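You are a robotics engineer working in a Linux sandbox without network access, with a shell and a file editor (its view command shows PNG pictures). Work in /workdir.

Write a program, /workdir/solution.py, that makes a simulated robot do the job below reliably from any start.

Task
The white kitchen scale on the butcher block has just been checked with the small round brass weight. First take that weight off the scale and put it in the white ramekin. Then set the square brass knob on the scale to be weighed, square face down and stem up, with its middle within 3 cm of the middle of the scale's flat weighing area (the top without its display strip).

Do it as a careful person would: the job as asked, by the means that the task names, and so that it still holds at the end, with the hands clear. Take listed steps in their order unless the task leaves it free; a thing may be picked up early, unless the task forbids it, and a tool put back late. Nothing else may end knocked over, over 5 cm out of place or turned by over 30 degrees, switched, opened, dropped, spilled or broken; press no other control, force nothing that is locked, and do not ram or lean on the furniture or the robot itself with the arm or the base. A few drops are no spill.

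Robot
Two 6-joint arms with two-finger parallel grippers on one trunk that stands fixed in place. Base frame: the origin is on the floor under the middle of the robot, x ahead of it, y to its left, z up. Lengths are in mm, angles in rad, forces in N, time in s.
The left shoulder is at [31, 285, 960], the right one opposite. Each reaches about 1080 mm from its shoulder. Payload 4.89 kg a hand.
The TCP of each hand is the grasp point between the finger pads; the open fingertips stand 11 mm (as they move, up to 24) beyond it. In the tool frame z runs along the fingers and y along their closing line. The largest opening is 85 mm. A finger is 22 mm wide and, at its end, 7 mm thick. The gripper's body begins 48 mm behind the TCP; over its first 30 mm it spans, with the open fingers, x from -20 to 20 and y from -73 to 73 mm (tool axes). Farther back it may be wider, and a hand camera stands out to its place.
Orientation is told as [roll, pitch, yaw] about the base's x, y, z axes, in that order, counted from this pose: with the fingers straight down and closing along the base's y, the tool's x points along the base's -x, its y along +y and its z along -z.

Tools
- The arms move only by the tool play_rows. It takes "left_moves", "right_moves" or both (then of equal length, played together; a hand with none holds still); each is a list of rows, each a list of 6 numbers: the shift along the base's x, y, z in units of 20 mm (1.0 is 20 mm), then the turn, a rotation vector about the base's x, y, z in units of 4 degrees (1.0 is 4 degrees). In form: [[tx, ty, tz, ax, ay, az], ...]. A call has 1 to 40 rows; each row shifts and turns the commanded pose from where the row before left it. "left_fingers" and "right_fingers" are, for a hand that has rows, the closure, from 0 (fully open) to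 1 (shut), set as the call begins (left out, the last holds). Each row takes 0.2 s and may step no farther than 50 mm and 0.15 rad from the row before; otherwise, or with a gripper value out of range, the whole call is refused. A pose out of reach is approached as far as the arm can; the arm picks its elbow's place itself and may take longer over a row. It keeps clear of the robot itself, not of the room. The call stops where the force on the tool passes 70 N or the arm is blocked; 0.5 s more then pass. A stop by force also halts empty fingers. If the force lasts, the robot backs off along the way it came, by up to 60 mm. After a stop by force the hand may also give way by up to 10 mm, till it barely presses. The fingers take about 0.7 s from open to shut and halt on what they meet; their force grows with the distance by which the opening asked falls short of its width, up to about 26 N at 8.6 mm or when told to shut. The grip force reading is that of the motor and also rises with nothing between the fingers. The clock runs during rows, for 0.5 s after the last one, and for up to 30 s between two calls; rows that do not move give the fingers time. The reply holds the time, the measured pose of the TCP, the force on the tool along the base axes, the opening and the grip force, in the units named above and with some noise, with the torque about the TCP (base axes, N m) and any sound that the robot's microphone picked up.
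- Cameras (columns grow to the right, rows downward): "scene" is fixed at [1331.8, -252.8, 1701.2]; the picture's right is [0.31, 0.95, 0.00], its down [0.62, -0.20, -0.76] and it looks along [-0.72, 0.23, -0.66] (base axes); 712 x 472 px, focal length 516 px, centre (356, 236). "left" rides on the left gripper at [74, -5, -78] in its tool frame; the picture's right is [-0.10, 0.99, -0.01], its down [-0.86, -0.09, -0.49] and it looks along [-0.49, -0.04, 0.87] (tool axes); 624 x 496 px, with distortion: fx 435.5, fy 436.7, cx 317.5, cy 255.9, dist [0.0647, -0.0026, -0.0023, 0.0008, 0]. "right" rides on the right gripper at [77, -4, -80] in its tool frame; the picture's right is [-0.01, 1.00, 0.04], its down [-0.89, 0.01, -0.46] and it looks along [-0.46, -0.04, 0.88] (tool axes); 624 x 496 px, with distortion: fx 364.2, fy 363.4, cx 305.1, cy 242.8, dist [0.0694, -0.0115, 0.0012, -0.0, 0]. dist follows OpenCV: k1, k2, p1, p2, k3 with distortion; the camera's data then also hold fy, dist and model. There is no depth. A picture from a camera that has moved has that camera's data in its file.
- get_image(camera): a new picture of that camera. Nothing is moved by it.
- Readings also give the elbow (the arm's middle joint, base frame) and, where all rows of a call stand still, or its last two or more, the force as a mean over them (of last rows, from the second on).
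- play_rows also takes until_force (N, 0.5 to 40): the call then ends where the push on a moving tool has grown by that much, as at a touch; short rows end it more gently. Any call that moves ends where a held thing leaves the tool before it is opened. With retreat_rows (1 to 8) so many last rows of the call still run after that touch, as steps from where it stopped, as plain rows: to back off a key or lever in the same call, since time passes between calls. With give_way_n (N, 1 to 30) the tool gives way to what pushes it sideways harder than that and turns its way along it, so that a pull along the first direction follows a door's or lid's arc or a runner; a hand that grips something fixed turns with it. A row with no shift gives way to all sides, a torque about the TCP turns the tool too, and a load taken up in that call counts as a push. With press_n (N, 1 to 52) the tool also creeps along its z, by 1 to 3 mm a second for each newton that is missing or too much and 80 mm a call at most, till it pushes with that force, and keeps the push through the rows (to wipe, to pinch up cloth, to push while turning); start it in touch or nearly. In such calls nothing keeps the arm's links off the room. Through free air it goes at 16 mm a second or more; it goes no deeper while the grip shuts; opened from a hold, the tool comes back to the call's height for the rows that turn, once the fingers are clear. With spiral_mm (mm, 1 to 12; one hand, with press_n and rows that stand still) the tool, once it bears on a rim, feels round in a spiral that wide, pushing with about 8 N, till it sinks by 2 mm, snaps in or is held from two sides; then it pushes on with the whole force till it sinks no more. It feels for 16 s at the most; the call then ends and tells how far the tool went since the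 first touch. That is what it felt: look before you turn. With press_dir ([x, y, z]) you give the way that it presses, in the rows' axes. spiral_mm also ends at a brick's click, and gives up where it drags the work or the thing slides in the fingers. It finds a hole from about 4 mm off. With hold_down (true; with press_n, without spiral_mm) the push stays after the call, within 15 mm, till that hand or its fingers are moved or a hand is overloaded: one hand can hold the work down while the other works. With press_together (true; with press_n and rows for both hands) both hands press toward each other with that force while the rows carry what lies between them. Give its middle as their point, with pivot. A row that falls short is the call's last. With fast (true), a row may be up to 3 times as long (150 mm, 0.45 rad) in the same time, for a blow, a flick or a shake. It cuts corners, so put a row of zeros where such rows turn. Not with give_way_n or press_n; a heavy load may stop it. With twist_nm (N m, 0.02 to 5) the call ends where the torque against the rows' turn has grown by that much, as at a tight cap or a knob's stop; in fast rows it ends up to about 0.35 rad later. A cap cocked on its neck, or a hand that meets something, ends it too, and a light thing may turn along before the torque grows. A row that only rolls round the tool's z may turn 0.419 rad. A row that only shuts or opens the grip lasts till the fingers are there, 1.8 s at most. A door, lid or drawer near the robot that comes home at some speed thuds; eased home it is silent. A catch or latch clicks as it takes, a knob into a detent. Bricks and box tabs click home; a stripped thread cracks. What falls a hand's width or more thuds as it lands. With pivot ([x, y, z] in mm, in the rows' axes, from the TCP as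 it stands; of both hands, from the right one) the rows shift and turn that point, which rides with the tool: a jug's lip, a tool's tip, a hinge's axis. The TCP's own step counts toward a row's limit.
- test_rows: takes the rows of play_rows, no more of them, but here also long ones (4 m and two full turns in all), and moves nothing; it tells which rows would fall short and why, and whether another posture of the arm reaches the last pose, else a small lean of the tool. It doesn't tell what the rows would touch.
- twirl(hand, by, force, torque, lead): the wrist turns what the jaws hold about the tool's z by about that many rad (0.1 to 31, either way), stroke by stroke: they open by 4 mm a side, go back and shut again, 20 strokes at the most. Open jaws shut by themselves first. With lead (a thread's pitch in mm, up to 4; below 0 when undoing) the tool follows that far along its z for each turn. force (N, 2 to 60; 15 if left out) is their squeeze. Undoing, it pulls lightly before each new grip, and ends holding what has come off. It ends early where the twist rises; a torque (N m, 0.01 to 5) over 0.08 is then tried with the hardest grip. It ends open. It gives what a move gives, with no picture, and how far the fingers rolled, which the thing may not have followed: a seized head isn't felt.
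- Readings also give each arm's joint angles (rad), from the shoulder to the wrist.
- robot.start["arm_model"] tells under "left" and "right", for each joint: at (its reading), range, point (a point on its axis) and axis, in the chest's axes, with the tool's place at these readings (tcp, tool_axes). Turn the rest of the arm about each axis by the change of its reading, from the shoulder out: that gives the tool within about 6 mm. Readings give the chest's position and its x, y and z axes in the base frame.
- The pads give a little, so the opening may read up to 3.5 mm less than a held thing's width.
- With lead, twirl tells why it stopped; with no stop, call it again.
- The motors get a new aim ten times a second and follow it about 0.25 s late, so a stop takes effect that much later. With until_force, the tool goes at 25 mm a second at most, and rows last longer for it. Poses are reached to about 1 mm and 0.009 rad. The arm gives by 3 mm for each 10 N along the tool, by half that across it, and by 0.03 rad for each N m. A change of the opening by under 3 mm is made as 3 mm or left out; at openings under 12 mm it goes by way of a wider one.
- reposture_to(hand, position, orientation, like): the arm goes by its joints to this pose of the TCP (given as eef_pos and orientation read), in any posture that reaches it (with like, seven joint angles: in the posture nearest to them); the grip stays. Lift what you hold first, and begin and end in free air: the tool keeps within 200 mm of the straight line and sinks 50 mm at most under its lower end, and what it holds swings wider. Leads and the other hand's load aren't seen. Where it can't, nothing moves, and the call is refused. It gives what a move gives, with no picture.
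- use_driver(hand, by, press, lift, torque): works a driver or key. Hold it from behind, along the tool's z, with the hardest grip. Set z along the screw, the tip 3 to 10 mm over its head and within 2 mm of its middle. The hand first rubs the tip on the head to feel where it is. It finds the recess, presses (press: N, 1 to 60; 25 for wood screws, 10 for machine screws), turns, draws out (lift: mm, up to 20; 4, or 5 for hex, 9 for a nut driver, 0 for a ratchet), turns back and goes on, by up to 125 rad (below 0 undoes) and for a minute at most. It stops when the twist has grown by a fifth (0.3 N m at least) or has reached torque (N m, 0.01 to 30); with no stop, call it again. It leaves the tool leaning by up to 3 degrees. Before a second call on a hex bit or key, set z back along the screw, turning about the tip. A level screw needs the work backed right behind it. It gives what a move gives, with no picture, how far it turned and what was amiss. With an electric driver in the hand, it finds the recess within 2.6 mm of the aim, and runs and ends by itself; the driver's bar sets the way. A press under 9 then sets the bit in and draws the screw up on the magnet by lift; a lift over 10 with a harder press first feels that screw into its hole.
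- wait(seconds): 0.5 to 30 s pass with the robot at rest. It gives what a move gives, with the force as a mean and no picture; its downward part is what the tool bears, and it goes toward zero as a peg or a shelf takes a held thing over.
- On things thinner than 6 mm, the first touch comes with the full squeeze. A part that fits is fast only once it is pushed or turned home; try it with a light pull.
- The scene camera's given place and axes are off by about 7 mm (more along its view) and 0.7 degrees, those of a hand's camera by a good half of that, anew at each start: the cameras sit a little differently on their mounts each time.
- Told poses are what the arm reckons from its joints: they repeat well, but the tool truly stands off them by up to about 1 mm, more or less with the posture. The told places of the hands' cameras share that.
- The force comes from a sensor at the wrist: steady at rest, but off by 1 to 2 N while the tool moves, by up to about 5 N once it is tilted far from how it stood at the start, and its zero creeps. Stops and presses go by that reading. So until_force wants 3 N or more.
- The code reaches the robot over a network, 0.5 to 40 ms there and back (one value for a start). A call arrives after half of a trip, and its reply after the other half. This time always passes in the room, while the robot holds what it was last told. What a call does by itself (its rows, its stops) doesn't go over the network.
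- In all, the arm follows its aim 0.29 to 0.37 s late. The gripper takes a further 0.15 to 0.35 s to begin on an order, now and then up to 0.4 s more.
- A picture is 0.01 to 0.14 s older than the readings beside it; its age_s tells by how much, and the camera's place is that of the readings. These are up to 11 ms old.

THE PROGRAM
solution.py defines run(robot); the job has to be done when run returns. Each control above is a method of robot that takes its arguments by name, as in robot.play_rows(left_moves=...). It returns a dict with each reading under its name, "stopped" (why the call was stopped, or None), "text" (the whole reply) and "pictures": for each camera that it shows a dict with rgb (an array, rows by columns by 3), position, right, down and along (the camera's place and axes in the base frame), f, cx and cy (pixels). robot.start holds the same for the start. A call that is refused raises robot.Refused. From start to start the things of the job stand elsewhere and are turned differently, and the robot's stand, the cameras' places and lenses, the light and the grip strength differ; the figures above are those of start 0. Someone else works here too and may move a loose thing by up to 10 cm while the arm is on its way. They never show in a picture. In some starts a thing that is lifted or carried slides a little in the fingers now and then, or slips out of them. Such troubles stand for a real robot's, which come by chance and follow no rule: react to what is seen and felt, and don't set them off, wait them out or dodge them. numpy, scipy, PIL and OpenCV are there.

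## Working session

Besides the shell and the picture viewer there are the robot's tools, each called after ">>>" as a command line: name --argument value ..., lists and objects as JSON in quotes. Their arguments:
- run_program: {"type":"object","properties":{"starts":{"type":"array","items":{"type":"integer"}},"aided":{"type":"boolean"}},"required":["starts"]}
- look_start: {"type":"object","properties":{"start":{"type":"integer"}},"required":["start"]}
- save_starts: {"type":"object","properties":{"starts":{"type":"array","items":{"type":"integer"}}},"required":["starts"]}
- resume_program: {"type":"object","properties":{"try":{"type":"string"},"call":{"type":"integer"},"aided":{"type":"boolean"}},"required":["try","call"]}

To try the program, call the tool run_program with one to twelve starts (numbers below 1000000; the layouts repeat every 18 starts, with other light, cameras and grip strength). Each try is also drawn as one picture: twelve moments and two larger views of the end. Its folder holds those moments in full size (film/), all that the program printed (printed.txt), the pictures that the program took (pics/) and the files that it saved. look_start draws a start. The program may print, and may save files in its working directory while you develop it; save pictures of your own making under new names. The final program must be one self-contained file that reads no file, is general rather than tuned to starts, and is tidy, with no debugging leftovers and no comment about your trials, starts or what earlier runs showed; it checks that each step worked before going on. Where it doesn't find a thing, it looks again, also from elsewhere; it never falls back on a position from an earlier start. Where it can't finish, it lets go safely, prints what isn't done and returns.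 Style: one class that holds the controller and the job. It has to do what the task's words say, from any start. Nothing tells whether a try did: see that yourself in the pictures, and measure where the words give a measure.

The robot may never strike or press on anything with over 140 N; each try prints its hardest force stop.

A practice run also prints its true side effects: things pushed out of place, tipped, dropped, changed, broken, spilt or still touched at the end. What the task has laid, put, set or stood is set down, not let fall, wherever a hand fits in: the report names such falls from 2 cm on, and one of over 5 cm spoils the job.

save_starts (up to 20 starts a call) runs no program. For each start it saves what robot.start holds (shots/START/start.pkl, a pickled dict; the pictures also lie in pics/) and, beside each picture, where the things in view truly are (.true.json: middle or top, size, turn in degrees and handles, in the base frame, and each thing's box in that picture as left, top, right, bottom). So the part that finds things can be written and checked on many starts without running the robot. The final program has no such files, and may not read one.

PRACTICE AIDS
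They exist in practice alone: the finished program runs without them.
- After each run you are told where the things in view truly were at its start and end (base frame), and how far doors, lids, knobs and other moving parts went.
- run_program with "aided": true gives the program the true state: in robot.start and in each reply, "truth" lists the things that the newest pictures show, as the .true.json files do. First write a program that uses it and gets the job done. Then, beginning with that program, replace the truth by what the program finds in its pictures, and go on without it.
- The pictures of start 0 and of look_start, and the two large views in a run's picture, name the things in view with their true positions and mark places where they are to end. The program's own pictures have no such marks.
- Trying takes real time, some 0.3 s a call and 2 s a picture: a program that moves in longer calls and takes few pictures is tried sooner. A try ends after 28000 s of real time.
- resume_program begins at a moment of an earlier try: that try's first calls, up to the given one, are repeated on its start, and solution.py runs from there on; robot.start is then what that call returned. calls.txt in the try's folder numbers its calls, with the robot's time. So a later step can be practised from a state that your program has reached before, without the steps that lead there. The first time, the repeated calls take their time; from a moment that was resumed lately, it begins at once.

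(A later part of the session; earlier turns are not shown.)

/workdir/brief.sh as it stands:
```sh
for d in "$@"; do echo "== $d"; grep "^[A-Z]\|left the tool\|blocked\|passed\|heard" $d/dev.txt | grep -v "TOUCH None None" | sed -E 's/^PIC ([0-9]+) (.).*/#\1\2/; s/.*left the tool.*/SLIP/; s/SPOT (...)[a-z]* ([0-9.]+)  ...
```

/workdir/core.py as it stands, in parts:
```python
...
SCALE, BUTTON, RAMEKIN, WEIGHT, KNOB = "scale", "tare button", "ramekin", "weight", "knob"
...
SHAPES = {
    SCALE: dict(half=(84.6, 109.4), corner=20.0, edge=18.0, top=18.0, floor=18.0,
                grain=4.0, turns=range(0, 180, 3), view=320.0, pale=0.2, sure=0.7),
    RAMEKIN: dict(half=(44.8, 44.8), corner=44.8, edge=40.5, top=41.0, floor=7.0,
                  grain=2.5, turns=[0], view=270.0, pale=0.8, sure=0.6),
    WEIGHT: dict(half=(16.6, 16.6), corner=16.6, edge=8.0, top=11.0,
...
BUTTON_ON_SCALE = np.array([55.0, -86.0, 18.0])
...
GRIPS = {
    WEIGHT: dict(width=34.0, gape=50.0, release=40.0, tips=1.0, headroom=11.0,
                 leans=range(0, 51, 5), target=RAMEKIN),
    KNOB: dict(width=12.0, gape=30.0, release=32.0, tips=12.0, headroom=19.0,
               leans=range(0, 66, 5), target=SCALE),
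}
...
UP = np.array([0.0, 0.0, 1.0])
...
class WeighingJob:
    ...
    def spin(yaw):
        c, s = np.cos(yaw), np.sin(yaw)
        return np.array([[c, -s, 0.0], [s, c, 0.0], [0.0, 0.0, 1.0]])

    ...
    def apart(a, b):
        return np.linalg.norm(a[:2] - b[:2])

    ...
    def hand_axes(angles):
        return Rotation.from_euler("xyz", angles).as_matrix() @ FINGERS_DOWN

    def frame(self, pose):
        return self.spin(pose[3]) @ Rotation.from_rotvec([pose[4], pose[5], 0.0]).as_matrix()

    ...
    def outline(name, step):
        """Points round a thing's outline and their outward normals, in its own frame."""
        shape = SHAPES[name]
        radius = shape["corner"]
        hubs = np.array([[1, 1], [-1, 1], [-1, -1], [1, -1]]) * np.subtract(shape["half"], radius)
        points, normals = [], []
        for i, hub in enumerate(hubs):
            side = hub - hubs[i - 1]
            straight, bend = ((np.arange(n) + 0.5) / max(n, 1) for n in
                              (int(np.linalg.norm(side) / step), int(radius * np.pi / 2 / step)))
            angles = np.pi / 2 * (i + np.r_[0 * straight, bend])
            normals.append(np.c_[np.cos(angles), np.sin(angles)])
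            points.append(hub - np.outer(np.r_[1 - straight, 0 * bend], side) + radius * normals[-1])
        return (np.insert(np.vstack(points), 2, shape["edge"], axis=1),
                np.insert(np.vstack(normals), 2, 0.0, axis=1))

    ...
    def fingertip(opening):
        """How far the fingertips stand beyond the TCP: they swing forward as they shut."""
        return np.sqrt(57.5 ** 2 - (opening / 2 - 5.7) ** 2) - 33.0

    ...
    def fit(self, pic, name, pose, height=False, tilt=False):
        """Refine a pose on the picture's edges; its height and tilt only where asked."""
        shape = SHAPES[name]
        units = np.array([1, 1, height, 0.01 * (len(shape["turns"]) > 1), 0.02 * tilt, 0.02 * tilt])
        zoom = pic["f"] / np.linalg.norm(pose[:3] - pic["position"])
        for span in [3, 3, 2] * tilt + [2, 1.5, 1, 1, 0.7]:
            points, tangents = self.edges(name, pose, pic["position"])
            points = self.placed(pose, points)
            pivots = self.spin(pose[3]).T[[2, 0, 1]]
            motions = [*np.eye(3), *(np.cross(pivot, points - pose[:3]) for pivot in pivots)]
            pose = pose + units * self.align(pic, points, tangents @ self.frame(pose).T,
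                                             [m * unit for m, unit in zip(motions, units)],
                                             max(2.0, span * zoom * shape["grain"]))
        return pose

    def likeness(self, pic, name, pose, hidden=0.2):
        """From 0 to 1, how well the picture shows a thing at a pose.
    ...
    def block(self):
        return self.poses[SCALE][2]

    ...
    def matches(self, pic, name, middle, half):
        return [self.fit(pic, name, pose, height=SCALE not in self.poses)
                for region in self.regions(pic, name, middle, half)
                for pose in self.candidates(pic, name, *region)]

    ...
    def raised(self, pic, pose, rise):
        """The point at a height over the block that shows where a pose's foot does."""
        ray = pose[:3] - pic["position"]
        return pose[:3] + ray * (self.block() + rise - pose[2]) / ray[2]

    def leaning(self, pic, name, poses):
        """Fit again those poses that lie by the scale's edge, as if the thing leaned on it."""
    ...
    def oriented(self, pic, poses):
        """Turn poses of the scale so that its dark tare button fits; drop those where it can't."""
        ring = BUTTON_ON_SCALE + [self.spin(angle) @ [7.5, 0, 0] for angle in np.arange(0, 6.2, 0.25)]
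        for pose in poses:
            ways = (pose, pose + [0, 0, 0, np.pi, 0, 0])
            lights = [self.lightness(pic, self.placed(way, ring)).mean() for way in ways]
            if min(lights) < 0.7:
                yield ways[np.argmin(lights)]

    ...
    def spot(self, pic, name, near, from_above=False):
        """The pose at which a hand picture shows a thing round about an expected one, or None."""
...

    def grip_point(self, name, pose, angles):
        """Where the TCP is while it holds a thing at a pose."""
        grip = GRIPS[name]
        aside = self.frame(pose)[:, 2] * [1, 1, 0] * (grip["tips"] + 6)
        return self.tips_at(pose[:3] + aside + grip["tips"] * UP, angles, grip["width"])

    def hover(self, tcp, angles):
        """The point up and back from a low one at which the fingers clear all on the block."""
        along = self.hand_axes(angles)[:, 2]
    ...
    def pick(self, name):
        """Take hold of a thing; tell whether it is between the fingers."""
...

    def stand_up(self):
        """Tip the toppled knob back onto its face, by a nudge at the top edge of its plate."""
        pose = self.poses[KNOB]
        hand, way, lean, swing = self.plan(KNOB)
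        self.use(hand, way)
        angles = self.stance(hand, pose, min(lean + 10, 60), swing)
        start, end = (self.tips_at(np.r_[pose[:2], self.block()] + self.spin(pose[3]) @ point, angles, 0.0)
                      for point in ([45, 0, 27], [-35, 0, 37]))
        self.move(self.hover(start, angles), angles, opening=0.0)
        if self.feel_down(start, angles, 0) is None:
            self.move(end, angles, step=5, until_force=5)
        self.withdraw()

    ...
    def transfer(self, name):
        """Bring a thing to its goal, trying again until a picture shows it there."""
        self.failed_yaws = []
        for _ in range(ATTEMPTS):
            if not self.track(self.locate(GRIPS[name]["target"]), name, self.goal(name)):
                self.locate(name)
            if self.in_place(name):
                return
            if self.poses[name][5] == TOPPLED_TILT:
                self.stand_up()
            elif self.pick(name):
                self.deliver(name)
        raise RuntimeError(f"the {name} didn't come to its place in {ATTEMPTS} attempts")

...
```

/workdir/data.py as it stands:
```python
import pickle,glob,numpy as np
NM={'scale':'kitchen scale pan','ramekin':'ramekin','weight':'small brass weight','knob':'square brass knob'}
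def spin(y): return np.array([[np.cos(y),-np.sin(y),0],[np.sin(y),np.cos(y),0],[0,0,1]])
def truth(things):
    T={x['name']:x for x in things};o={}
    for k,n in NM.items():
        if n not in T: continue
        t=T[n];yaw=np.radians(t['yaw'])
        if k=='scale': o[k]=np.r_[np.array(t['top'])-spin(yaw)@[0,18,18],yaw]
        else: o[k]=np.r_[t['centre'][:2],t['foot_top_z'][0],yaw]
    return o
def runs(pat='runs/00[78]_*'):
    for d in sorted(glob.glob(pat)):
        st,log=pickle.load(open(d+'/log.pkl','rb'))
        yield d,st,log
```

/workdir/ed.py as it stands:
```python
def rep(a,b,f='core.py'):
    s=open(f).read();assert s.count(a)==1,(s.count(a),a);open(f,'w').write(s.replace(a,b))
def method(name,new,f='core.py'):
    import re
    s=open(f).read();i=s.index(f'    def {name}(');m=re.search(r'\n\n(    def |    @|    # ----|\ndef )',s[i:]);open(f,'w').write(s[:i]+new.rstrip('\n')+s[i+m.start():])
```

```bash
cd /workdir && diff core_v1.py core.py | head -220
```

```text
6c6
< its tilt about x and y. A hand's angles are roll, pitch and yaw, as the robot reads them.
---
> its tilt about its own x and y. A hand's angles are roll, pitch and yaw, as the robot reads them.
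34a35,39
> # The tilt and the foot's height of a thing that leans on the scale's edge, and of the knob
> # when it lies on the edge of its plate and the tip of its stem.
> LEANING_TILT, LEANING_RISE = 0.5, 11.0
> TOPPLED_TILT, TOPPLED_RISE = 2.09, 19.5
> 
70a76
>         self.hang = 0.0
111a118,121
>     def apart(a, b):
>         return np.linalg.norm(a[:2] - b[:2])
> 
>     @staticmethod
116c126
<         return Rotation.from_rotvec([pose[4], pose[5], 0.0]).as_matrix() @ self.spin(pose[3])
---
>         return self.spin(pose[3]) @ Rotation.from_rotvec([pose[4], pose[5], 0.0]).as_matrix()
152a163,164
>             if eye[2] < 0:
>                 return points * [1, 1, 0], tangents
173c185
<                            for x in (-b, b) for y in (0, t)]
---
>                            for x in (-b, 0, b) for y in (0, t)]
325c337,338
<             motions = [*np.eye(3), *(np.cross(np.eye(3)[k], points - pose[:3]) for k in (2, 0, 1))]
---
>             pivots = self.spin(pose[3]).T[[2, 0, 1]]
>             motions = [*np.eye(3), *(np.cross(pivot, points - pose[:3]) for pivot in pivots)]
390a404,408
>     def raised(self, pic, pose, rise):
>         """The point at a height over the block that shows where a pose's foot does."""
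>         ray = pose[:3] - pic["position"]
>         return pose[:3] + ray * (self.block() + rise - pose[2]) / ray[2]
> 
397,399c415,416
<                 ray = pose[:3] - pic["position"]
<                 foot = pose[:3] + ray * (self.block() + 11 - pose[2]) / ray[2]
<                 pose = np.r_[foot, pose[3], 0.5 * np.cross(UP, outward)[:2]]
---
>                 tilt = LEANING_TILT * np.cross(UP, outward) @ self.spin(pose[3])
>                 pose = np.r_[self.raised(pic, pose, LEANING_RISE), pose[3], tilt[:2]]
403a421,431
>     def toppled(self, pic, poses):
>         """Fit again poses of the knob as if it lay fallen over, showing its square face."""
>         for pose, quarter, shift in itertools.product(poses, range(4), (-9, -3, 3, 9)):
>             yaw = pose[3] + quarter * np.pi / 2
>             foot = self.raised(pic, pose, TOPPLED_RISE) + shift * self.spin(yaw)[:, 0]
>             pose = np.r_[foot, yaw, 0.0, TOPPLED_TILT]
>             ray = foot - pic["position"]
>             if (ray @ self.frame(pose)[:, 2] > 0.17 * np.linalg.norm(ray)
>                     and self.outside(SCALE, self.poses[SCALE], pose) > 9):
>                 yield self.fit(pic, KNOB, pose)
> 
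413,414c441,451
<     def spot(self, pic, name, near):
<         """The pose at which a hand picture shows a thing round about a point, or None."""
---
>     def best(self, pic, name, poses, near):
>         """The pose that a picture bears out, if any; level ones and the expected are favoured."""
>         def score(pose):
>             return (self.likeness(pic, name, pose) + 0.08 * (self.apart(pose, near) < 5)
>                     - 0.05 * pose[4:].any())
> 
>         pose = max(poses, key=score, default=None)
>         return pose if pose is not None and score(pose) > SHAPES[name]["sure"] else None
> 
>     def spot(self, pic, name, near, from_above=False):
>         """The pose at which a hand picture shows a thing round about an expected one, or None."""
416,423c453,462
<         if name in GRIPS:
<             poses = [*filter(self.stands, poses), *self.leaning(pic, name, poses)]
<         elif name == SCALE:
<             poses = [*self.oriented(pic, (self.fit(pic, name, pose, height=True) for pose in poses))]
<         scores = [self.likeness(pic, name, pose) - 0.1 * np.hypot(*pose[4:]) for pose in poses]
<         if max(scores, default=0) < SHAPES[name]["sure"]:
<             return None
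<         return poses[np.argmax(scores)]
---
>         if name == SCALE:
>             poses = self.oriented(pic, [self.fit(pic, name, pose, height=True) for pose in poses])
>         if name not in GRIPS:
>             return self.best(pic, name, poses, near)
>         upright = [*filter(self.stands, poses), *self.leaning(pic, name, [near, *poses])]
>         found = self.best(pic, name, upright, near)
>         if found is None and name == KNOB and from_above:
>             close = [pose for pose in poses if self.apart(pose, near) < 100]
>             found = self.best(pic, name, self.toppled(pic, close), near)
>         return found
430c469
<             if all(np.linalg.norm((pose - place)[:2]) > 80 for place in places):
---
>             if all(self.apart(pose, place) > 80 for place in places):
444,445c483,484
<         origin = self.poses.get(name, self.poses.get(SCALE, WORK_MIDDLE))[:3]
<         grid = [np.r_[WORK_MIDDLE[:2] + WORK_HALF * (x, y), origin[2]]
---
>         origin = self.poses.get(name, self.poses.get(SCALE, WORK_MIDDLE))
>         grid = [np.r_[WORK_MIDDLE[:2] + WORK_HALF * (x, y), origin[2], 0, 0, 0]
447c486
<         for point in sorted(grid, key=lambda point: np.linalg.norm(point - origin)):
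---
>         for point in sorted(grid, key=lambda point: self.apart(point, origin)):
455c494
<                 pose = self.spot(pic, name, point)
---
>                 pose = self.spot(pic, name, point, from_above=True)
458c497
<                 if np.linalg.norm(pose[:2] - point[:2]) < 60:
---
>                 if self.apart(pose, point) < 60:
489c528
<         room = np.linalg.norm((wrist - idle)[:2]) - 280
---
>         room = self.apart(wrist, idle) - 280
497a537,541
>     def tips_at(self, point, angles, opening):
>         """Where the TCP is while the fingertips reach down to a point, with the pads over it."""
>         behind = self.spin(angles[2])[:, 0] * 11 * (1 - angles[1] / np.radians(45))
>         return point + behind + self.hand_axes(angles) @ [11, 0, -self.fingertip(opening)]
> 
501,504c545,546
<         spot = pose[:3] + self.frame(pose)[:, 2] * [1, 1, 0] * (grip["tips"] + 6)
<         behind = self.spin(angles[2])[:, 0] * 11 * (1 - angles[1] / np.radians(45))
<         lowest_corner = spot + behind + grip["tips"] * UP
<         return lowest_corner + self.hand_axes(angles) @ [11, 0, -self.fingertip(grip["width"])]
---
>         aside = self.frame(pose)[:, 2] * [1, 1, 0] * (grip["tips"] + 6)
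>         return self.tips_at(pose[:3] + aside + grip["tips"] * UP, angles, grip["width"])
530c572
<                 total += max(0.0, depth.max())
---
>                 total += max(0.0, depth.max()) * (4 if other == BUTTON else 1)
618a661
>         """Let go of what is held, and rise clear of everything on the block."""
619a663,664
>         if self.holding():
>             opening, self.held = GRIPS[self.held]["release"], None
622d666
<         self.held = None
656c700
<         if np.linalg.norm((self.poses[name] - aim)[:2]) > 6:
---
>         if self.apart(self.poses[name], aim) > 6:
661c705
<             self.held = name
---
>             self.held, self.hang = name, self.here()[0][2] - aim[2]
667,668c711,714
<     def carry(self, tcp, angles, level):
<         """Take the held thing up to a level and along it; tell whether it is still held."""
---
>     def carry(self, tcp, angles):
>         """Lift the held thing no higher than needed and take it over a point; tell if it held."""
>         if not self.holding():
>             return False
670,672c716,720
<         for point, turn, step in ((start, facing, 10), (tcp, angles, 20)):
<             if self.holding():
<                 self.move(np.r_[point[:2], level], turn, step=step)
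---
>         gap = self.outside(RAMEKIN, self.poses[RAMEKIN], np.linspace(start, tcp)).min()
>         hurdle = SHAPES[RAMEKIN if gap < 45 else SCALE]["top"]
>         level = self.block() + hurdle + GRIPS[self.held]["headroom"] + self.hang
>         if not self.move(np.r_[start[:2], level], facing, step=10):
>             self.move(np.r_[tcp[:2], level], angles, step=20)
674a723,740
>     def set_down(self, name):
>         """Carry the held thing to its goal, which may move, and down; tell whether it stands."""
>         target = GRIPS[name]["target"]
>         lean = np.degrees(self.here()[1][1])
>         for _ in range(4):
>             angles = self.stance(self.hand, self.goal(name), lean, SWINGS[self.way][0])
>             goal = self.goal(name, angles)
>             tcp = np.r_[self.grip_point(name, goal, angles)[:2], goal[2] + self.hang]
>             if not self.carry(tcp, angles):
>                 break
>             pic = self.picture(self.hand)
>             if self.likeness(pic, target, self.poses[target], hidden=0.55) > 0.5:
>                 touch = self.feel_down(tcp, angles, 8)
>                 return touch is not None and -4.5 < touch < 14
>             if not self.track(pic, target, self.poses[target]):
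>                 break
>         return False
> 
676,677c742
<         """Carry the held thing low to its goal and set it down, or else put it back."""
<         grip, origin, target = GRIPS[name], self.poses[name], GRIPS[name]["target"]
---
>         """Set the held thing down at its goal, or else put it back, and let go of it."""
679,694c744,747
<         angles = self.stance(self.hand, self.goal(name), np.degrees(facing[1]), SWINGS[self.way][0])
<         goal = self.goal(name, angles)
<         tcp = np.r_[self.grip_point(name, goal, angles)[:2], start[2] + goal[2] - origin[2]]
<         gap = self.outside(RAMEKIN, self.poses[RAMEKIN], np.linspace(origin, goal)).min()
<         hurdle = self.block() + SHAPES[RAMEKIN if gap < 35 else SCALE]["top"]
<         level = start[2] + hurdle + grip["headroom"] - origin[2]
<         if self.carry(tcp, angles, level):
<             pic = self.picture(self.hand)
<             there = self.likeness(pic, target, self.poses[target], hidden=0.55) > 0.5
<             touch = self.feel_down(tcp, angles, 8) if there else None
<             if (touch is None or touch > 14) and self.carry(start, facing, level):
<                 self.feel_down(start, facing, 8)
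<         self.poses[name] = np.r_[self.here()[0][:2], origin[2:]]
<         if self.holding():
<             self.withdraw(grip["release"])
<         else:
---
>         if not self.set_down(name) and self.carry(start, facing):
>             self.feel_down(start, facing, 8)
>         self.poses[name] = np.r_[self.here()[0][:2], self.poses[name][2:]]
>         if not self.holding():
696c749,762
<             self.withdraw()
---
>         self.withdraw()
```

```bash
cd /workdir && cp core.py core_v2.py && cat > e1.py <<'EOF'
from ed import *
import re
def drop(name):
    s=open('core.py').read();i=s.index(f'    def {name}(');m=re.search(r'\n\n(    def |    @|    # ----|\ndef )',s[i:]);open('core.py','w').write(s[:i]+s[i+m.start()+2:])
rep('''# The tilt and the foot's height of a thing that leans on the scale's edge, and of the knob
# when it lies on the edge of its plate and the tip of its stem.
LEANING_TILT, LEANING_RISE = 0.5, 11.0
TOPPLED_TILT, TOPPLED_RISE = 2.09, 19.5
''','''# The tilt and the foot's height of a thing that leans on the scale's edge.
LEANING_TILT, LEANING_RISE = 0.5, 11.0
''')
rep('''            if eye[2] < 0:
                return points * [1, 1, 0], tangents
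''','')
for n in ('toppled','stand_up','raised','best','tips_at'): drop(n)
rep('''                pose = np.r_[self.raised(pic, pose, LEANING_RISE), pose[3], tilt[:2]]
                pose = self.fit(pic, name, self.fit(pic, name, pose), tilt=True)
''','''                ray = pose[:3] - pic["position"]
                foot = pose[:3] + ray * (self.block() + LEANING_RISE - pose[2]) / ray[2]
                pose = self.fit(pic, name, np.r_[foot, pose[3], tilt[:2]])
                pose = self.fit(pic, name, pose, tilt=True)
''')
method('spot','''    def spot(self, pic, name, near):
        """The pose at which a hand picture shows a thing round about an expected one, or None."""
        poses = self.matches(pic, name, near, pic["position"][2] - near[2])
        if name in GRIPS:
            poses = [*filter(self.stands, poses), *self.leaning(pic, name, [near, *poses])]
        elif name == SCALE:
            poses = [self.fit(pic, name, pose, height=True) for pose in poses]
            poses = [*self.oriented(pic, poses)]
        # Level poses and the expected place are favoured.
        scores = [self.likeness(pic, name, pose) + 0.08 * (self.apart(pose, near) < 5)
                  - 0.05 * pose[4:].any() for pose in poses]
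        if max(scores, default=0.0) < SHAPES[name]["sure"]:
            return None
        return poses[np.argmax(scores)]
''')
rep('self.spot(pic, name, point, from_above=True)','self.spot(pic, name, point)')
method('grip_point','''    def grip_point(self, name, pose, angles):
        """Where the TCP is while it holds a thing at a pose."""
        grip = GRIPS[name]
        middle = pose[:3] + self.frame(pose)[:, 2] * [1, 1, 0] * (grip["tips"] + 6)
        behind = self.spin(angles[2])[:, 0] * 11 * (1 - angles[1] / np.radians(45))
        lowest_corner = middle + behind + grip["tips"] * UP
        return lowest_corner + self.hand_axes(angles) @ [11, 0, -self.fingertip(grip["width"])]
''')
rep('''            if self.poses[name][5] == TOPPLED_TILT:
                self.stand_up()
            elif self.pick(name):''','''            if self.pick(name):''')
rep('''            points.append(hub - np.outer(np.r_[1 - straight, 0 * bend], side) + radius * normals[-1])
''','''            points.append(hub + radius * normals[-1]
                          - np.outer(np.r_[1 - straight, 0 * bend], side))
''')
rep('''        units = np.array([1, 1, height, 0.01 * (len(shape["turns"]) > 1), 0.02 * tilt, 0.02 * tilt])
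''','''        turns = len(shape["turns"]) > 1
        units = np.array([1, 1, height, 0.01 * turns, 0.02 * tilt, 0.02 * tilt])
''')
rep('''        ring = BUTTON_ON_SCALE + [self.spin(angle) @ [7.5, 0, 0] for angle in np.arange(0, 6.2, 0.25)]
''','''        ring = BUTTON_ON_SCALE + [7.5 * self.spin(turn)[:, 0] for turn in np.arange(0, 6.2, 0.25)]
''')
EOF
python e1.py && awk 'length>100{print FILENAME": "FNR": "length}' core.py; python -m pyflakes core.py 2>/dev/null; python -c "import core" && wc -l core.py && cat core.py dev_tail.py > solution.py
```

```text
772 core.py
```

>>> run_program --starts '[103,121,100,101,102,104]'

```text
start 103: the program ran to its end; ended at 109 s after 52 calls; force stops 0; side effects: none; picture: runs/015_start103/film.png
truly, at the start (base frame, mm): small brass weight middle [948.0, -11.0, 1052.0], turned 58.0 degrees; ramekin middle [739.0, 345.0, 1049.0], turned -137.0 degrees; square brass knob middle [839.0, -177.0, 1043.0], turned 73.0 degrees; kitchen scale pan top [854.0, -42.0, 1047.0], turned 71.0 degrees
truly, at the end (base frame, mm): small brass weight middle [748.0, 343.0, 1041.0], turned 77.0 degrees; ramekin middle [739.0, 345.0, 1049.0], turned -137.0 degrees; square brass knob middle [855.0, -43.0, 1061.0], turned 81.0 degrees; kitchen scale pan top [854.0, -42.0, 1047.0], turned 71.0 degrees
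truly, parts that move: kitchen scale tare button slides from 0 (shut) to 2 (open) mm: -0 at the start, -0 to -0 on the way, -0 at the end; microwave door turns from 0 (shut) to 88 (open) degrees: 0 at the start, 0 to 0 on the way, 0 at the end; right front burner knob turns from 0 (shut) to 160 (open) degrees: -0 at the start, -0 to -0 on the way, -0 at the end; right rear burner knob turns from 0 (shut) to 160 (open) degrees: -0 at the start, -0 to -0 on the way, -0 at the end; middle burner knob turns from 0 (shut) to 160 (open) degrees: -0 at the start, -0 to -0 on the way, -0 at the end
Done: the weight is in the ramekin and the knob stands on the scale.

start 121: the program ran to its end; ended at 110 s after 52 calls; force stops 0; side effects: none; picture: runs/015_start121/film.png
truly, at the start (base frame, mm): small brass weight middle [948.0, -11.0, 1057.0], turned 58.0 degrees; ramekin middle [739.0, 345.0, 1054.0], turned -137.0 degrees; square brass knob middle [839.0, -177.0, 1048.0], turned 73.0 degrees; kitchen scale pan top [854.0, -42.0, 1051.0], turned 71.0 degrees
truly, at the end (base frame, mm): small brass weight middle [748.0, 344.0, 1046.0], turned 78.0 degrees; ramekin middle [739.0, 346.0, 1054.0], turned -136.0 degrees; square brass knob middle [857.0, -39.0, 1066.0], turned 81.0 degrees; kitchen scale pan top [854.0, -42.0, 1051.0], turned 71.0 degrees
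truly, parts that move: kitchen scale tare button slides from 0 (shut) to 2 (open) mm: -0 at the start, -0 to -0 on the way, -0 at the end; microwave door turns from 0 (shut) to 88 (open) degrees: 0 at the start, 0 to 0 on the way, 0 at the end; right front burner knob turns from 0 (shut) to 160 (open) degrees: -0 at the start, -0 to -0 on the way, -0 at the end; right rear burner knob turns from 0 (shut) to 160 (open) degrees: -0 at the start, -0 to -0 on the way, -0 at the end; middle burner knob turns from 0 (shut) to 160 (open) degrees: -0 at the start, -0 to -0 on the way, -0 at the end
Done: the weight is in the ramekin and the knob stands on the scale.

start 100: the program ran to its end; ended at 111 s after 59 calls; force stops 0; side effects: none; picture: runs/015_start100/film.png
truly, at the start (base frame, mm): small brass weight middle [808.0, -212.0, 1050.0], turned 84.0 degrees; ramekin middle [636.0, -145.0, 1046.0], turned -108.0 degrees; square brass knob middle [983.0, -471.0, 1041.0], turned -35.0 degrees; kitchen scale pan top [853.0, -260.0, 1044.0], turned 86.0 degrees
truly, at the end (base frame, mm): small brass weight middle [636.0, -146.0, 1039.0], turned 92.0 degrees; ramekin middle [636.0, -145.0, 1046.0], turned -108.0 degrees; square brass knob middle [854.0, -261.0, 1059.0], turned -13.0 degrees; kitchen scale pan top [853.0, -260.0, 1044.0], turned 86.0 degrees; right front burner knob middle [593.0, 446.0, 872.0], turned to -0.0 degrees (shut 0.0, open 160.0)
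truly, parts that move: right front burner knob turns from 0 (shut) to 160 (open) degrees: -0 at the start, -0 to -0 on the way, -0 at the end; microwave time dial turns from 0 (shut) to 240 (open) degrees: -0 at the start, -0 to -0 on the way, -0 at the end; kitchen scale tare button slides from 0 (shut) to 2 (open) mm: -0 at the start, -0 to -0 on the way, -0 at the end; microwave door turns from 0 (shut) to 88 (open) degrees: 0 at the start, 0 to 0 on the way, 0 at the end; microwave stop button slides from 0 (shut) to 2 (open) mm: -0 at the start, -0 to -0 on the way, -0 at the end
The knob slipped from the fingers.
Done: the weight is in the ramekin and the knob stands on the scale.

start 101: the program ran to its end; ended at 127 s after 67 calls; force stops 0; side effects: none; picture: runs/015_start101/film.png
truly, at the start (base frame, mm): small brass weight middle [859.0, -135.0, 1056.0], turned -4.0 degrees; ramekin middle [642.0, -13.0, 1053.0], turned 14.0 degrees; square brass knob middle [633.0, -363.0, 1047.0], turned -120.0 degrees; kitchen scale pan top [851.0, -202.0, 1051.0], turned 86.0 degrees
truly, at the end (base frame, mm): small brass weight middle [643.0, -12.0, 1045.0], turned -29.0 degrees; ramekin middle [642.0, -13.0, 1053.0], turned 14.0 degrees; square brass knob middle [851.0, -202.0, 1065.0], turned -110.0 degrees; kitchen scale pan top [851.0, -202.0, 1051.0], turned 86.0 degrees; microwave time dial middle [575.0, -332.0, 875.0], turned to -0.0 degrees (shut 0.0, open 240.0); right front burner knob middle [587.0, 506.0, 878.0], turned to -0.0 degrees (shut 0.0, open 160.0)
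truly, parts that move: right front burner knob turns from 0 (shut) to 160 (open) degrees: -0 at the start, -0 to -0 on the way, -0 at the end; microwave time dial turns from 0 (shut) to 240 (open) degrees: -0 at the start, -0 to -0 on the way, -0 at the end; kitchen scale tare button slides from 0 (shut) to 2 (open) mm: -0 at the start, -0 to -0 on the way, -0 at the end; microwave door turns from 0 (shut) to 88 (open) degrees: 0 at the start, 0 to 0 on the way, 0 at the end; microwave stop button slides from 0 (shut) to 2 (open) mm: -0 at the start, -0 to -0 on the way, -0 at the end; microwave start button slides from 0 (shut) to 2 (open) mm: -0 at the start, -0 to -0 on the way, -0 at the end
Done: the weight is in the ramekin and the knob stands on the scale.

start 102: the program ran to its end; ended at 136 s after 72 calls; force stops 0; side effects: none; picture: runs/015_start102/film.png
truly, at the start (base frame, mm): small brass weight middle [773.0, 58.0, 1049.0], turned 56.0 degrees; ramekin middle [827.0, 202.0, 1046.0], turned -162.0 degrees; square brass knob middle [790.0, -188.0, 1040.0], turned 89.0 degrees; kitchen scale pan top [776.0, -11.0, 1044.0], turned 83.0 degrees; microwave time dial middle [594.0, -307.0, 868.0], turned to -0.0 degrees (shut 0.0, open 240.0); microwave door middle [619.0, -91.0, 859.0], turned to 0.0 degrees (shut 0.0, open 88.0); kitchen scale middle [794.0, -13.0, 1035.0], turned 83.0 degrees; hex nut middle [820.0, -255.0, 1029.0], turned -3.0 degrees
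truly, at the end (base frame, mm): small brass weight middle [826.0, 201.0, 1038.0], turned 67.0 degrees; ramekin middle [827.0, 202.0, 1046.0], turned -162.0 degrees; square brass knob middle [777.0, -11.0, 1058.0], turned 96.0 degrees; kitchen scale pan top [776.0, -11.0, 1044.0], turned 83.0 degrees
truly, parts that move: microwave time dial turns from 0 (shut) to 240 (open) degrees: -0 at the start, -0 to -0 on the way, -0 at the end; microwave door turns from 0 (shut) to 88 (open) degrees: 0 at the start, 0 to 0 on the way, 0 at the end; kitchen scale tare button slides from 0 (shut) to 2 (open) mm: -0 at the start, -0 to -0 on the way, -0 at the end
The knob slipped from the fingers.
The knob slipped from the fingers.
Done: the weight is in the ramekin and the knob stands on the scale.

start 104: the program ran to its end; ended at 116 s after 52 calls; force stops 0; side effects: none; picture: runs/015_start104/film.png
truly, at the start (base frame, mm): small brass weight middle [890.0, 47.0, 1057.0], turned 16.0 degrees; ramekin middle [946.0, 326.0, 1054.0], turned -98.0 degrees; square brass knob middle [677.0, -362.0, 1048.0], turned -2.0 degrees; kitchen scale pan top [895.0, -7.0, 1051.0], turned 84.0 degrees
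truly, at the end (base frame, mm): small brass weight middle [949.0, 325.0, 1046.0], turned 35.0 degrees; ramekin middle [946.0, 326.0, 1054.0], turned -98.0 degrees; square brass knob middle [894.0, -4.0, 1066.0], turned 20.0 degrees; kitchen scale pan top [895.0, -7.0, 1051.0], turned 84.0 degrees
truly, parts that move: right front burner knob turns from 0 (shut) to 160 (open) degrees: -0 at the start, -0 to -0 on the way, -0 at the end; kitchen scale tare button slides from 0 (shut) to 2 (open) mm: -0 at the start, -0 to -0 on the way, -0 at the end; microwave door turns from 0 (shut) to 88 (open) degrees: 0 at the start, 0 to 0 on the way, 0 at the end
Done: the weight is in the ramekin and the knob stands on the scale.
```

```bash
cd /workdir && bash brief.sh runs/015_*; cat runs/015_start103/dev.txt | cut -c1-170 | head -70
```

```text
== runs/015_start100
#0s #1r sca 0.93(869,-261,1026) #2r ram 0.97(635,-144,1026) wei 0.85(808,-212,1044) (right, 1, 0, 170) #3r wei 0.80(808,-212,1044) T-3.5 #4r wei 0.74(806,-212,1044) PICKTrue #5r T-1.5 #6r ram 0.96(635,-144,1026) wei 0.92(635,-145,1033) #7r sca 0.92(869,-261,1025) kno - #8r kno 0.91(982,-470,1025) (right, 1, 20, 170) #9r kno 0.91(982,-470,1025) #10r kno 0.64(982,-470,1025) PICKTrue SLIP #11r sca 0.92(870,-261,1025) kno 0.89(937,-396,1025) (right, 1, 15, 170) #12r kno 0.90(936,-396,1025) #13r kno 0.63(936,-396,1025) PICKTrue #14r T-0.9 #15r sca 0.92(869,-261,1025) kno 0.85(853,-261,1043) #16r ram 0.97(635,-144,1025) wei 0.95(635,-145,1032) 
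== runs/015_start101
#0s #1r sca 0.90(869,-202,1033) #2r ram 0.98(641,-11,1033) wei - #3r wei 0.80(859,-133,1051) #4r wei 0.77(858,-133,1051) (right, 1, 10, 170) #5r wei 0.82(859,-133,1051) T-4.1 #6r wei - PICKFalse #7r ram 0.97(641,-11,1033) wei - #8r wei 0.76(818,-189,1051) #9r wei 0.85(817,-188,1051) (right, 1, 0, 125) #10r wei 0.77(817,-189,1051) T-4.3 #11r wei 0.70(817,-189,1051) PICKTrue #12r T-0.2 #13r ram 0.97(641,-11,1033) wei 0.93(642,-11,1040) #14r sca 0.95(868,-202,1033) kno - #15r kno 0.93(632,-362,1033) (right, 1, 5, 170) #16r kno 0.88(633,-362,1033) #17r kno 0.58(633,-362,1033) PICKTrue #18r T0.1 #19r sca 0.94(868,-202,1033) kno 0.88(851,-201,1051) #20r ram 0.97(641,-12,1033) wei 0.94(643,-11,1040) 
== runs/015_start102
#0s #1r sca 0.85(794,-12,1025) #2l ram 0.97(826,200,1025) wei 0.74(773,55,1043) (left, 1, 0, 170) #3l wei 0.87(773,57,1043) T-3.5 #4l wei 0.85(771,57,1043) PICKTrue #5l T-0.2 #6l ram 0.97(825,200,1025) wei 0.94(824,200,1032) #7l sca 0.92(792,-13,1025) kno 0.83(787,-189,1025) (right, 1, 5, 170) #8r kno 0.95(789,-187,1025) #9r kno 0.60(789,-187,1025) PICKTrue SLIP #10r sca 0.88(794,-11,1025) kno 0.87(786,-132,1025) (right, 1, 5, 170) #11r kno 0.95(785,-132,1025) #12r kno 0.62(785,-132,1025) PICKTrue SLIP #13r sca 0.89(795,-11,1025) kno 0.90(782,-40,1043) (right, 1, 5, 170) #14r kno 0.92(780,-41,1043) #15r kno 0.62(780,-41,1043) PICKTrue #16r T0.0 #17r sca 0.88(794,-12,1024) kno 0.89(778,-9,1042) #18l ram 0.96(825,200,1024) wei 0.94(824,200,1031) 
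== runs/015_start103
#0s #1r sca 0.96(867,-45,1028) #2l ram 0.96(739,345,1028) wei - #3l wei 0.69(948,-10,1046) #4l wei 0.74(948,-11,1046) (left, 1, 35, 170) #5l wei 0.85(947,-10,1046) T-2.4 #6l wei 0.76(947,-10,1046) PICKTrue #7l T0.0 #8l ram 0.97(739,345,1028) wei 0.95(747,343,1035) #9l sca 0.93(871,-47,1029) kno 0.84(839,-177,1029) (right, 1, 15, 170) #10r kno 0.92(838,-175,1029) #11r kno 0.65(839,-176,1029) PICKTrue #12r T-0.3 #13r sca 0.95(867,-45,1028) kno 0.89(852,-41,1046) #14l ram 0.96(739,345,1028) wei 0.95(748,343,1035) 
== runs/015_start104
#0s #1r sca 0.94(913,-11,1032) #2l ram 0.95(945,326,1032) wei - #3l wei 0.78(889,48,1050) (left, 1, 20, 170) #4l wei 0.78(890,47,1050) T-2.7 #5l wei 0.81(889,47,1050) PICKTrue #6l T-0.1 #7l ram 0.96(945,327,1032) wei 0.95(947,326,1039) #8l sca 0.96(911,-6,1032) kno - #9r kno 0.92(677,-363,1032) (right, 1, 25, 170) #10r kno 0.92(677,-363,1032) #11r kno 0.57(677,-362,1032) PICKTrue #12r T0.0 #13r sca 0.96(913,-10,1032) kno 0.85(894,-6,1050) #14l ram 0.96(945,326,1032) wei 0.94(947,326,1039) 
== runs/015_start121
#0s #1r sca 0.94(869,-47,1032) #2l ram 0.96(739,346,1032) wei - #3l wei 0.75(947,-8,1050) #4l wei 0.70(947,-10,1050) (left, 1, 35, 170) #5l wei 0.82(947,-10,1050) T-4.6 #6l wei 0.82(947,-10,1050) PICKTrue #7l T0.4 #8l ram 0.97(739,346,1032) wei 0.92(748,345,1039) #9l sca 0.92(871,-46,1030) kno 0.88(840,-176,1030) (right, 1, 15, 170) #10r kno 0.93(838,-177,1030) #11r kno 0.66(838,-177,1030) PICKTrue #12r T0.0 #13r sca 0.94(870,-47,1032) kno 0.89(856,-39,1050) #14l ram 0.96(739,347,1032) wei 0.92(748,345,1039) 
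    5.9 left [390.4, 421.1, 1270.9] [0.0, 0.002, 2.964] F [0.4, 0.6, -0.6] o 85.2 q 1.536 2.541  
    11.7 right [389.7, -421.6, 1269.4] [0.0, -0.001, -2.969] F [0.1, -0.5, -0.1] o 85.2 q 1.538 2.546  
PIC 0 scene
    19.3 right [795.9, -95.2, 1242.4] [-0.005, 0.525, -2.543] F [-0.7, -0.2, -1.2] o 85.2 q 0.909 2.779  
PIC 1 right
SPOT scale 0.96 [867.78, -45.26, 1028.74, 1.24, 0.0, 0.0]
    24.6 right [390.5, -419.3, 1269.8] [0.002, 0.0, -2.96] F [0.2, -0.5, -0.7] o 85.2 q 1.538 2.545  
    27.3 left [670.4, 339.8, 1189.2] [0.002, 0.52, 2.829] F [-1.0, 0.7, 0.1] o 85.2 q 1.651 2.7  
PIC 2 left
SPOT ramekin 0.96 [739.04, 345.39, 1028.74, 0.0, 0.0, 0.0]
SPOT weight None
    30.7 left [809.3, -3.4, 1158.6] [-0.003, 0.52, 2.435] F [-0.6, 1.0, 0.5] o 85.2 q 0.894 2.786  
PIC 3 left
SPOT weight 0.69 [948.31, -10.89, 1046.74, 0.0, 0.0, 0.0]
    33.0 left [903.6, 22.1, 1158.4] [0.0, 0.529, 2.513] F [0.0, 0.4, -0.5] o 85.2 q 0.415 2.808  
PIC 4 left
SPOT weight 0.74 [948.32, -11.0, 1046.74, 0.0, 0.0, 0.0]
PLAN weight ('left', 1, 35, 170)
    35.0 left [927.1, 4.6, 1113.2] [0.0, 0.611, 2.515] F [-1.1, 0.3, 0.5] o 85.2 q 0.529 2.831  
PIC 5 left
SPOT weight 0.85 [947.79, -10.82, 1046.74, 0.0, 0.0, 0.0]
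    37.6 left [926.7, 4.4, 1112.2] [0.0, 0.611, 2.513] F [-0.6, 0.7, 1.0] o 50.4 q 0.532 2.831  
    39.8 left [942.0, -6.8, 1084.0] [0.0, 0.609, 2.524] F [-0.9, 0.6, 0.4] o 50.4 q 0.461 2.847  
    43.1 left [941.9, -6.9, 1070.8] [0.002, 0.611, 2.515] F [-1.2, 1.2, 2.0] o 50.4 q 0.504 2.838 stopped in row 14 (left hand): the force on the tool changed by as much 
TOUCH None -2.4
    44.2 left [941.8, -6.5, 1073.7] [0.0, 0.609, 2.513] F [-1.0, -0.3, 0.5] o 50.4 q 0.496 2.838  
PIC 6 left
SPOT weight 0.76 [947.42, -10.82, 1046.74, 0.0, 0.0, 0.0]
    46.6 left [941.8, -6.5, 1073.8] [0.0, 0.611, 2.513] F [-1.1, -0.3, 0.0] o 34.0 q 0.496 2.838  
PICK weight True
    48.3 left [941.8, -7.0, 1107.7] [0.0, 0.611, 2.513] F [-0.6, 0.5, -0.5] o 34.0 q 0.36 2.838  
    53.3 left [740.3, 345.8, 1107.5] [0.0, 0.616, 2.864] F [-0.7, 1.2, 0.5] o 34.0 q 1.723 2.758  
PIC 7 left
    55.6 left [740.9, 344.9, 1075.1] [0.002, 0.616, 2.855] F [-1.3, 0.0, 0.1] o 34.0 q 1.775 2.749  
    58.5 left [740.8, 345.2, 1062.8] [-0.002, 0.604, 2.854] F [-0.7, 0.8, 1.6] o 34.0 q 1.785 2.747 stopped in row 12 (left hand): the force on the tool changed by as muc
TOUCH weight 0.0
    60.6 left [740.8, 345.1, 1062.8] [-0.002, 0.604, 2.854] F [-1.2, 0.7, 1.1] o 40.4 q 1.785 2.747  
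    62.4 left [717.0, 352.6, 1112.9] [-0.002, 0.604, 2.854] F [-0.6, 0.1, -0.1] o 40.4 q 1.768 2.728  
    64.1 left [679.3, 362.1, 1189.3] [-0.001, 0.527, 2.855] F [-1.1, 0.7, 0.0] o 85.2 q 1.641 2.693  
PIC 8 left
SPOT ramekin 0.97 [739.0, 345.37, 1028.74, 0.0, 0.0, 0.0]
SPOT weight 0.95 [747.89, 343.19, 1035.74, 0.0, 0.0, 0.0]
    67.8 left [814.0, -3.5, 1238.3] [0.002, 0.515, 2.447] F [-0.3, 0.3, 0.0] o 85.2 q 0.572 2.796  
PIC 9 left
SPOT scale 0.93 [871.64, -47.46, 1029.73, 1.23, 0.0, 0.0]
SPOT knob 0.84 [839.9, -177.84, 1029.73, 1.27, 0.0, 0.0]
PLAN knob ('right', 1, 15, 170)
    72.7 left [389.2, 420.5, 1270.4] [-0.004, 0.011, 2.971] F [0.7, 0.9, -0.7] o 85.2 q 1.543 2.548  
    76.5 right [829.4, -182.1, 1113.6] [-0.003, 0.259, -2.667] F [-0.6, -0.3, 0.0] o 85.2 q 0.92 2.78  
PIC 10 right
SPOT knob 0.92 [838.48, -175.93, 1029.73, 1.27, 0.0, 0.0]
    78.9 right [828.4, -181.6, 1114.0] [0.004, 0.263, -2.665] F [0.1, -0.9, 0.0] o 29.6 q 0.932 2.782  
    81.2 right [836.6, -177.8, 1080.7] [0.004, 0.263, -2.665] F [-0.5, -0.2, 0.5] o 29.6 q 0.974 2.787  
    83.8 right [835.9, -176.7, 1068.2] [-0.005, 0.265, -2.667] F [0.4, -0.7, 0.0] o 29.6 q 1.005 2.787  
TOUCH None None
PIC 11 right
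SPOT knob 0.65 [839.28, -176.26, 1029.73, 1.28, 0.0, 0.0]
    86.0 right [835.6, -176.0, 1068.5] [0.002, 0.258, -2.665] F [0.1, -0.5, 0.9] o 12.0 q 0.997 2.789  
PICK knob True
    87.6 right [835.6, -176.0, 1104.2] [0.0, 0.258, -2.665] F [0.2, -0.3, -1.1] o 12.0 q 0.908 2.789  
    89.9 right [852.0, -43.3, 1106.0] [0.0, 0.256, -2.527] F [-0.6, -0.1, -0.6] o 12.0 q 0.487 2.805  
PIC 12 right
    91.2 right [852.5, -43.3, 1098.7] [0.0, 0.257, -2.519] F [-0.4, -1.0, -0.2] o 12.0 q 0.517 2.794  
    94.2 right [852.5, -43.2, 1086.2] [0.001, 0.257, -2.519] F [-0.8, -0.1, 0.5] o 12.0 q 0.567 2.794 stopped in row 12 (right hand): the force on the tool changed by as 
TOUCH knob -0.3
    96.2 right [852.5, -43.2, 1086.2] [0.0, 0.257, -2.519] F [-0.6, -0.4, -0.1] o 31.6 q 0.567 2.794  
    97.7 right [848.4, -46.6, 1114.5] [0.002, 0.258, -2.519] F [-0.2, -0.5, -0.2] o 31.6 q 0.494 2.793  
    99.3 right [806.3, -87.9, 1237.9] [0.0, 0.525, -2.538] F [-0.5, -0.2, -0.6] o 85.2 q 0.867 2.782  
PIC 13 right
SPOT scale 0.95 [867.92, -45.79, 1028.14, 1.24, 0.0, 0.0]
```

View /workdir/runs/015_start103/film.png

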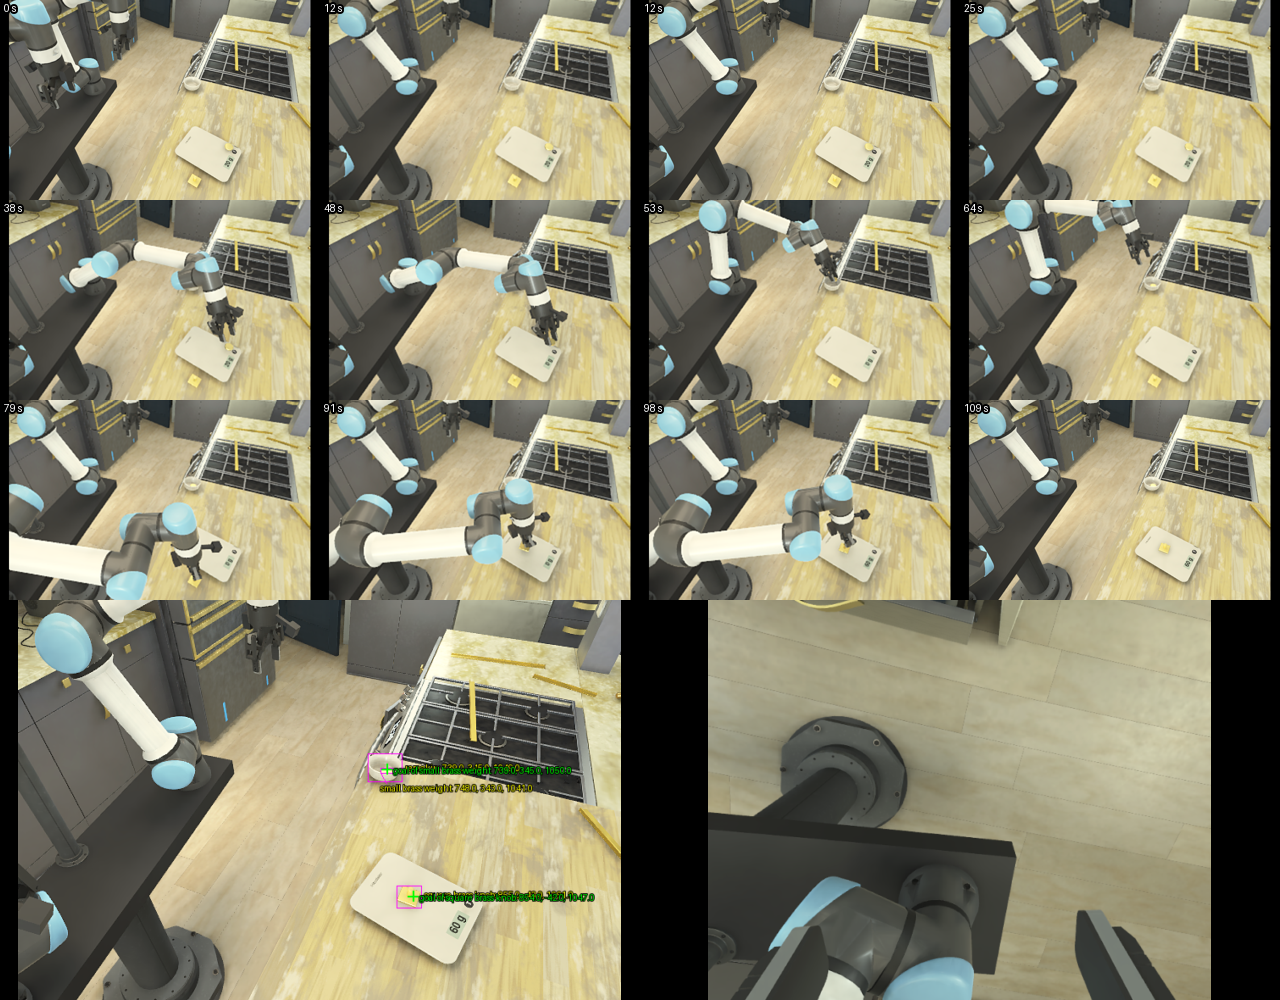

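```bash
cd /workdir && sed -n 15,36p runs/015_start101/dev.txt | cut -c1-150; python show.py 420 3 runs/015_start101:5,6,8 2>&1 | tail -3; head -20 show.py
```

```text
PIC 4 right
SPOT weight 0.77 [858.94, -133.43, 1051.33, 0.0, 0.0, 0.0]
PLAN weight ('right', 1, 10, 170)
    31.7 right [853.3, -137.0, 1117.1] [0.0, 0.175, -2.618] F [0.5, 0.0, -0.4] o 85.2 q 0.532 2.789  
PIC 5 right
SPOT weight 0.82 [859.86, -133.2, 1051.33, 0.0, 0.0, 0.0]
    33.8 right [854.1, -136.6, 1117.5] [0.0, 0.174, -2.627] F [-0.1, -0.6, -0.3] o 50.3 q 0.527 2.798  
    35.9 right [858.2, -133.9, 1089.0] [0.0, 0.176, -2.627] F [0.4, -0.3, -0.4] o 50.3 q 0.606 2.8  
    39.5 right [857.9, -133.8, 1073.2] [0.0, 0.174, -2.618] F [-0.1, -0.2, -0.2] o 50.3 q 0.661 2.791 stopped in row 15 (right hand): the force on the
TOUCH None -4.1
    40.6 right [857.9, -133.7, 1076.2] [0.0, 0.176, -2.618] F [-0.3, 0.0, -0.5] o 50.3 q 0.651 2.791  
PIC 6 right
SPOT weight None
    42.5 right [857.9, -133.7, 1076.2] [0.0, 0.175, -2.629] F [-0.1, -0.2, 0.0] o 0.0 q 0.653 2.803  
    45.0 right [857.8, -133.7, 1076.6] [-0.002, 0.176, -2.629] F [-0.1, -0.3, -0.2] o 50.3 q 0.653 2.803  
    46.7 right [853.3, -136.3, 1116.9] [-0.002, 0.176, -2.631] F [0.0, -0.1, -0.8] o 50.3 q 0.536 2.801  
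PICK weight False
    49.2 right [610.9, -41.8, 1195.9] [0.009, 0.524, -2.353] F [-0.7, -1.0, -1.7] o 85.2 q 1.504 2.726  
PIC 7 right
SPOT ramekin 0.97 [641.71, -11.86, 1033.33, 0.0, 0.0, 0.0]
SPOT weight None
    52.1 right [825.8, -154.3, 1163.4] [-0.002, 0.519, -2.618] F [-0.4, -0.6, -0.4] o 85.2 q 1.101 2.773  
    d,ids=a.split(':');st,log=pickle.load(open(f'runs/{d}/log.pkl','rb'))
                                          ~~~~^^^^^^^^^^^^^^^^^^^^^^^^^^
FileNotFoundError: [Errno 2] No such file or directory: 'runs/runs/015_start101/log.pkl'
from fake import *
import sys
t=[]
for a in sys.argv[3:]:
    d,ids=a.split(':');st,log=pickle.load(open(f'runs/{d}/log.pkl','rb'))
    for i in map(int,ids.split(',')):
        im=list(log[i]['pictures'].values())[0]['rgb'][:,:,::-1].copy();cv2.putText(im,f'{d} {i}',(4,20),0,.7,(0,0,255),2);t.append(im)
sheet(t,int(sys.argv[2]),int(sys.argv[1]))
```

```bash
cd /workdir && python show.py 420 3 015_start101:5,6,8 && grep -n "def sheet" -A8 fake.py
```

```text
22:def sheet(t,cols,w=None,out='pics/m.png'):
23-    if w: t=[cv2.resize(x,(w,w*496//624),interpolation=cv2.INTER_AREA) for x in t]
24-    t=list(t)
25-    while len(t)%cols:t.append(t[0]*0)
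26-    cv2.imwrite(out,np.vstack([np.hstack(t[i:i+cols]) for i in range(0,len(t),cols)]))
```

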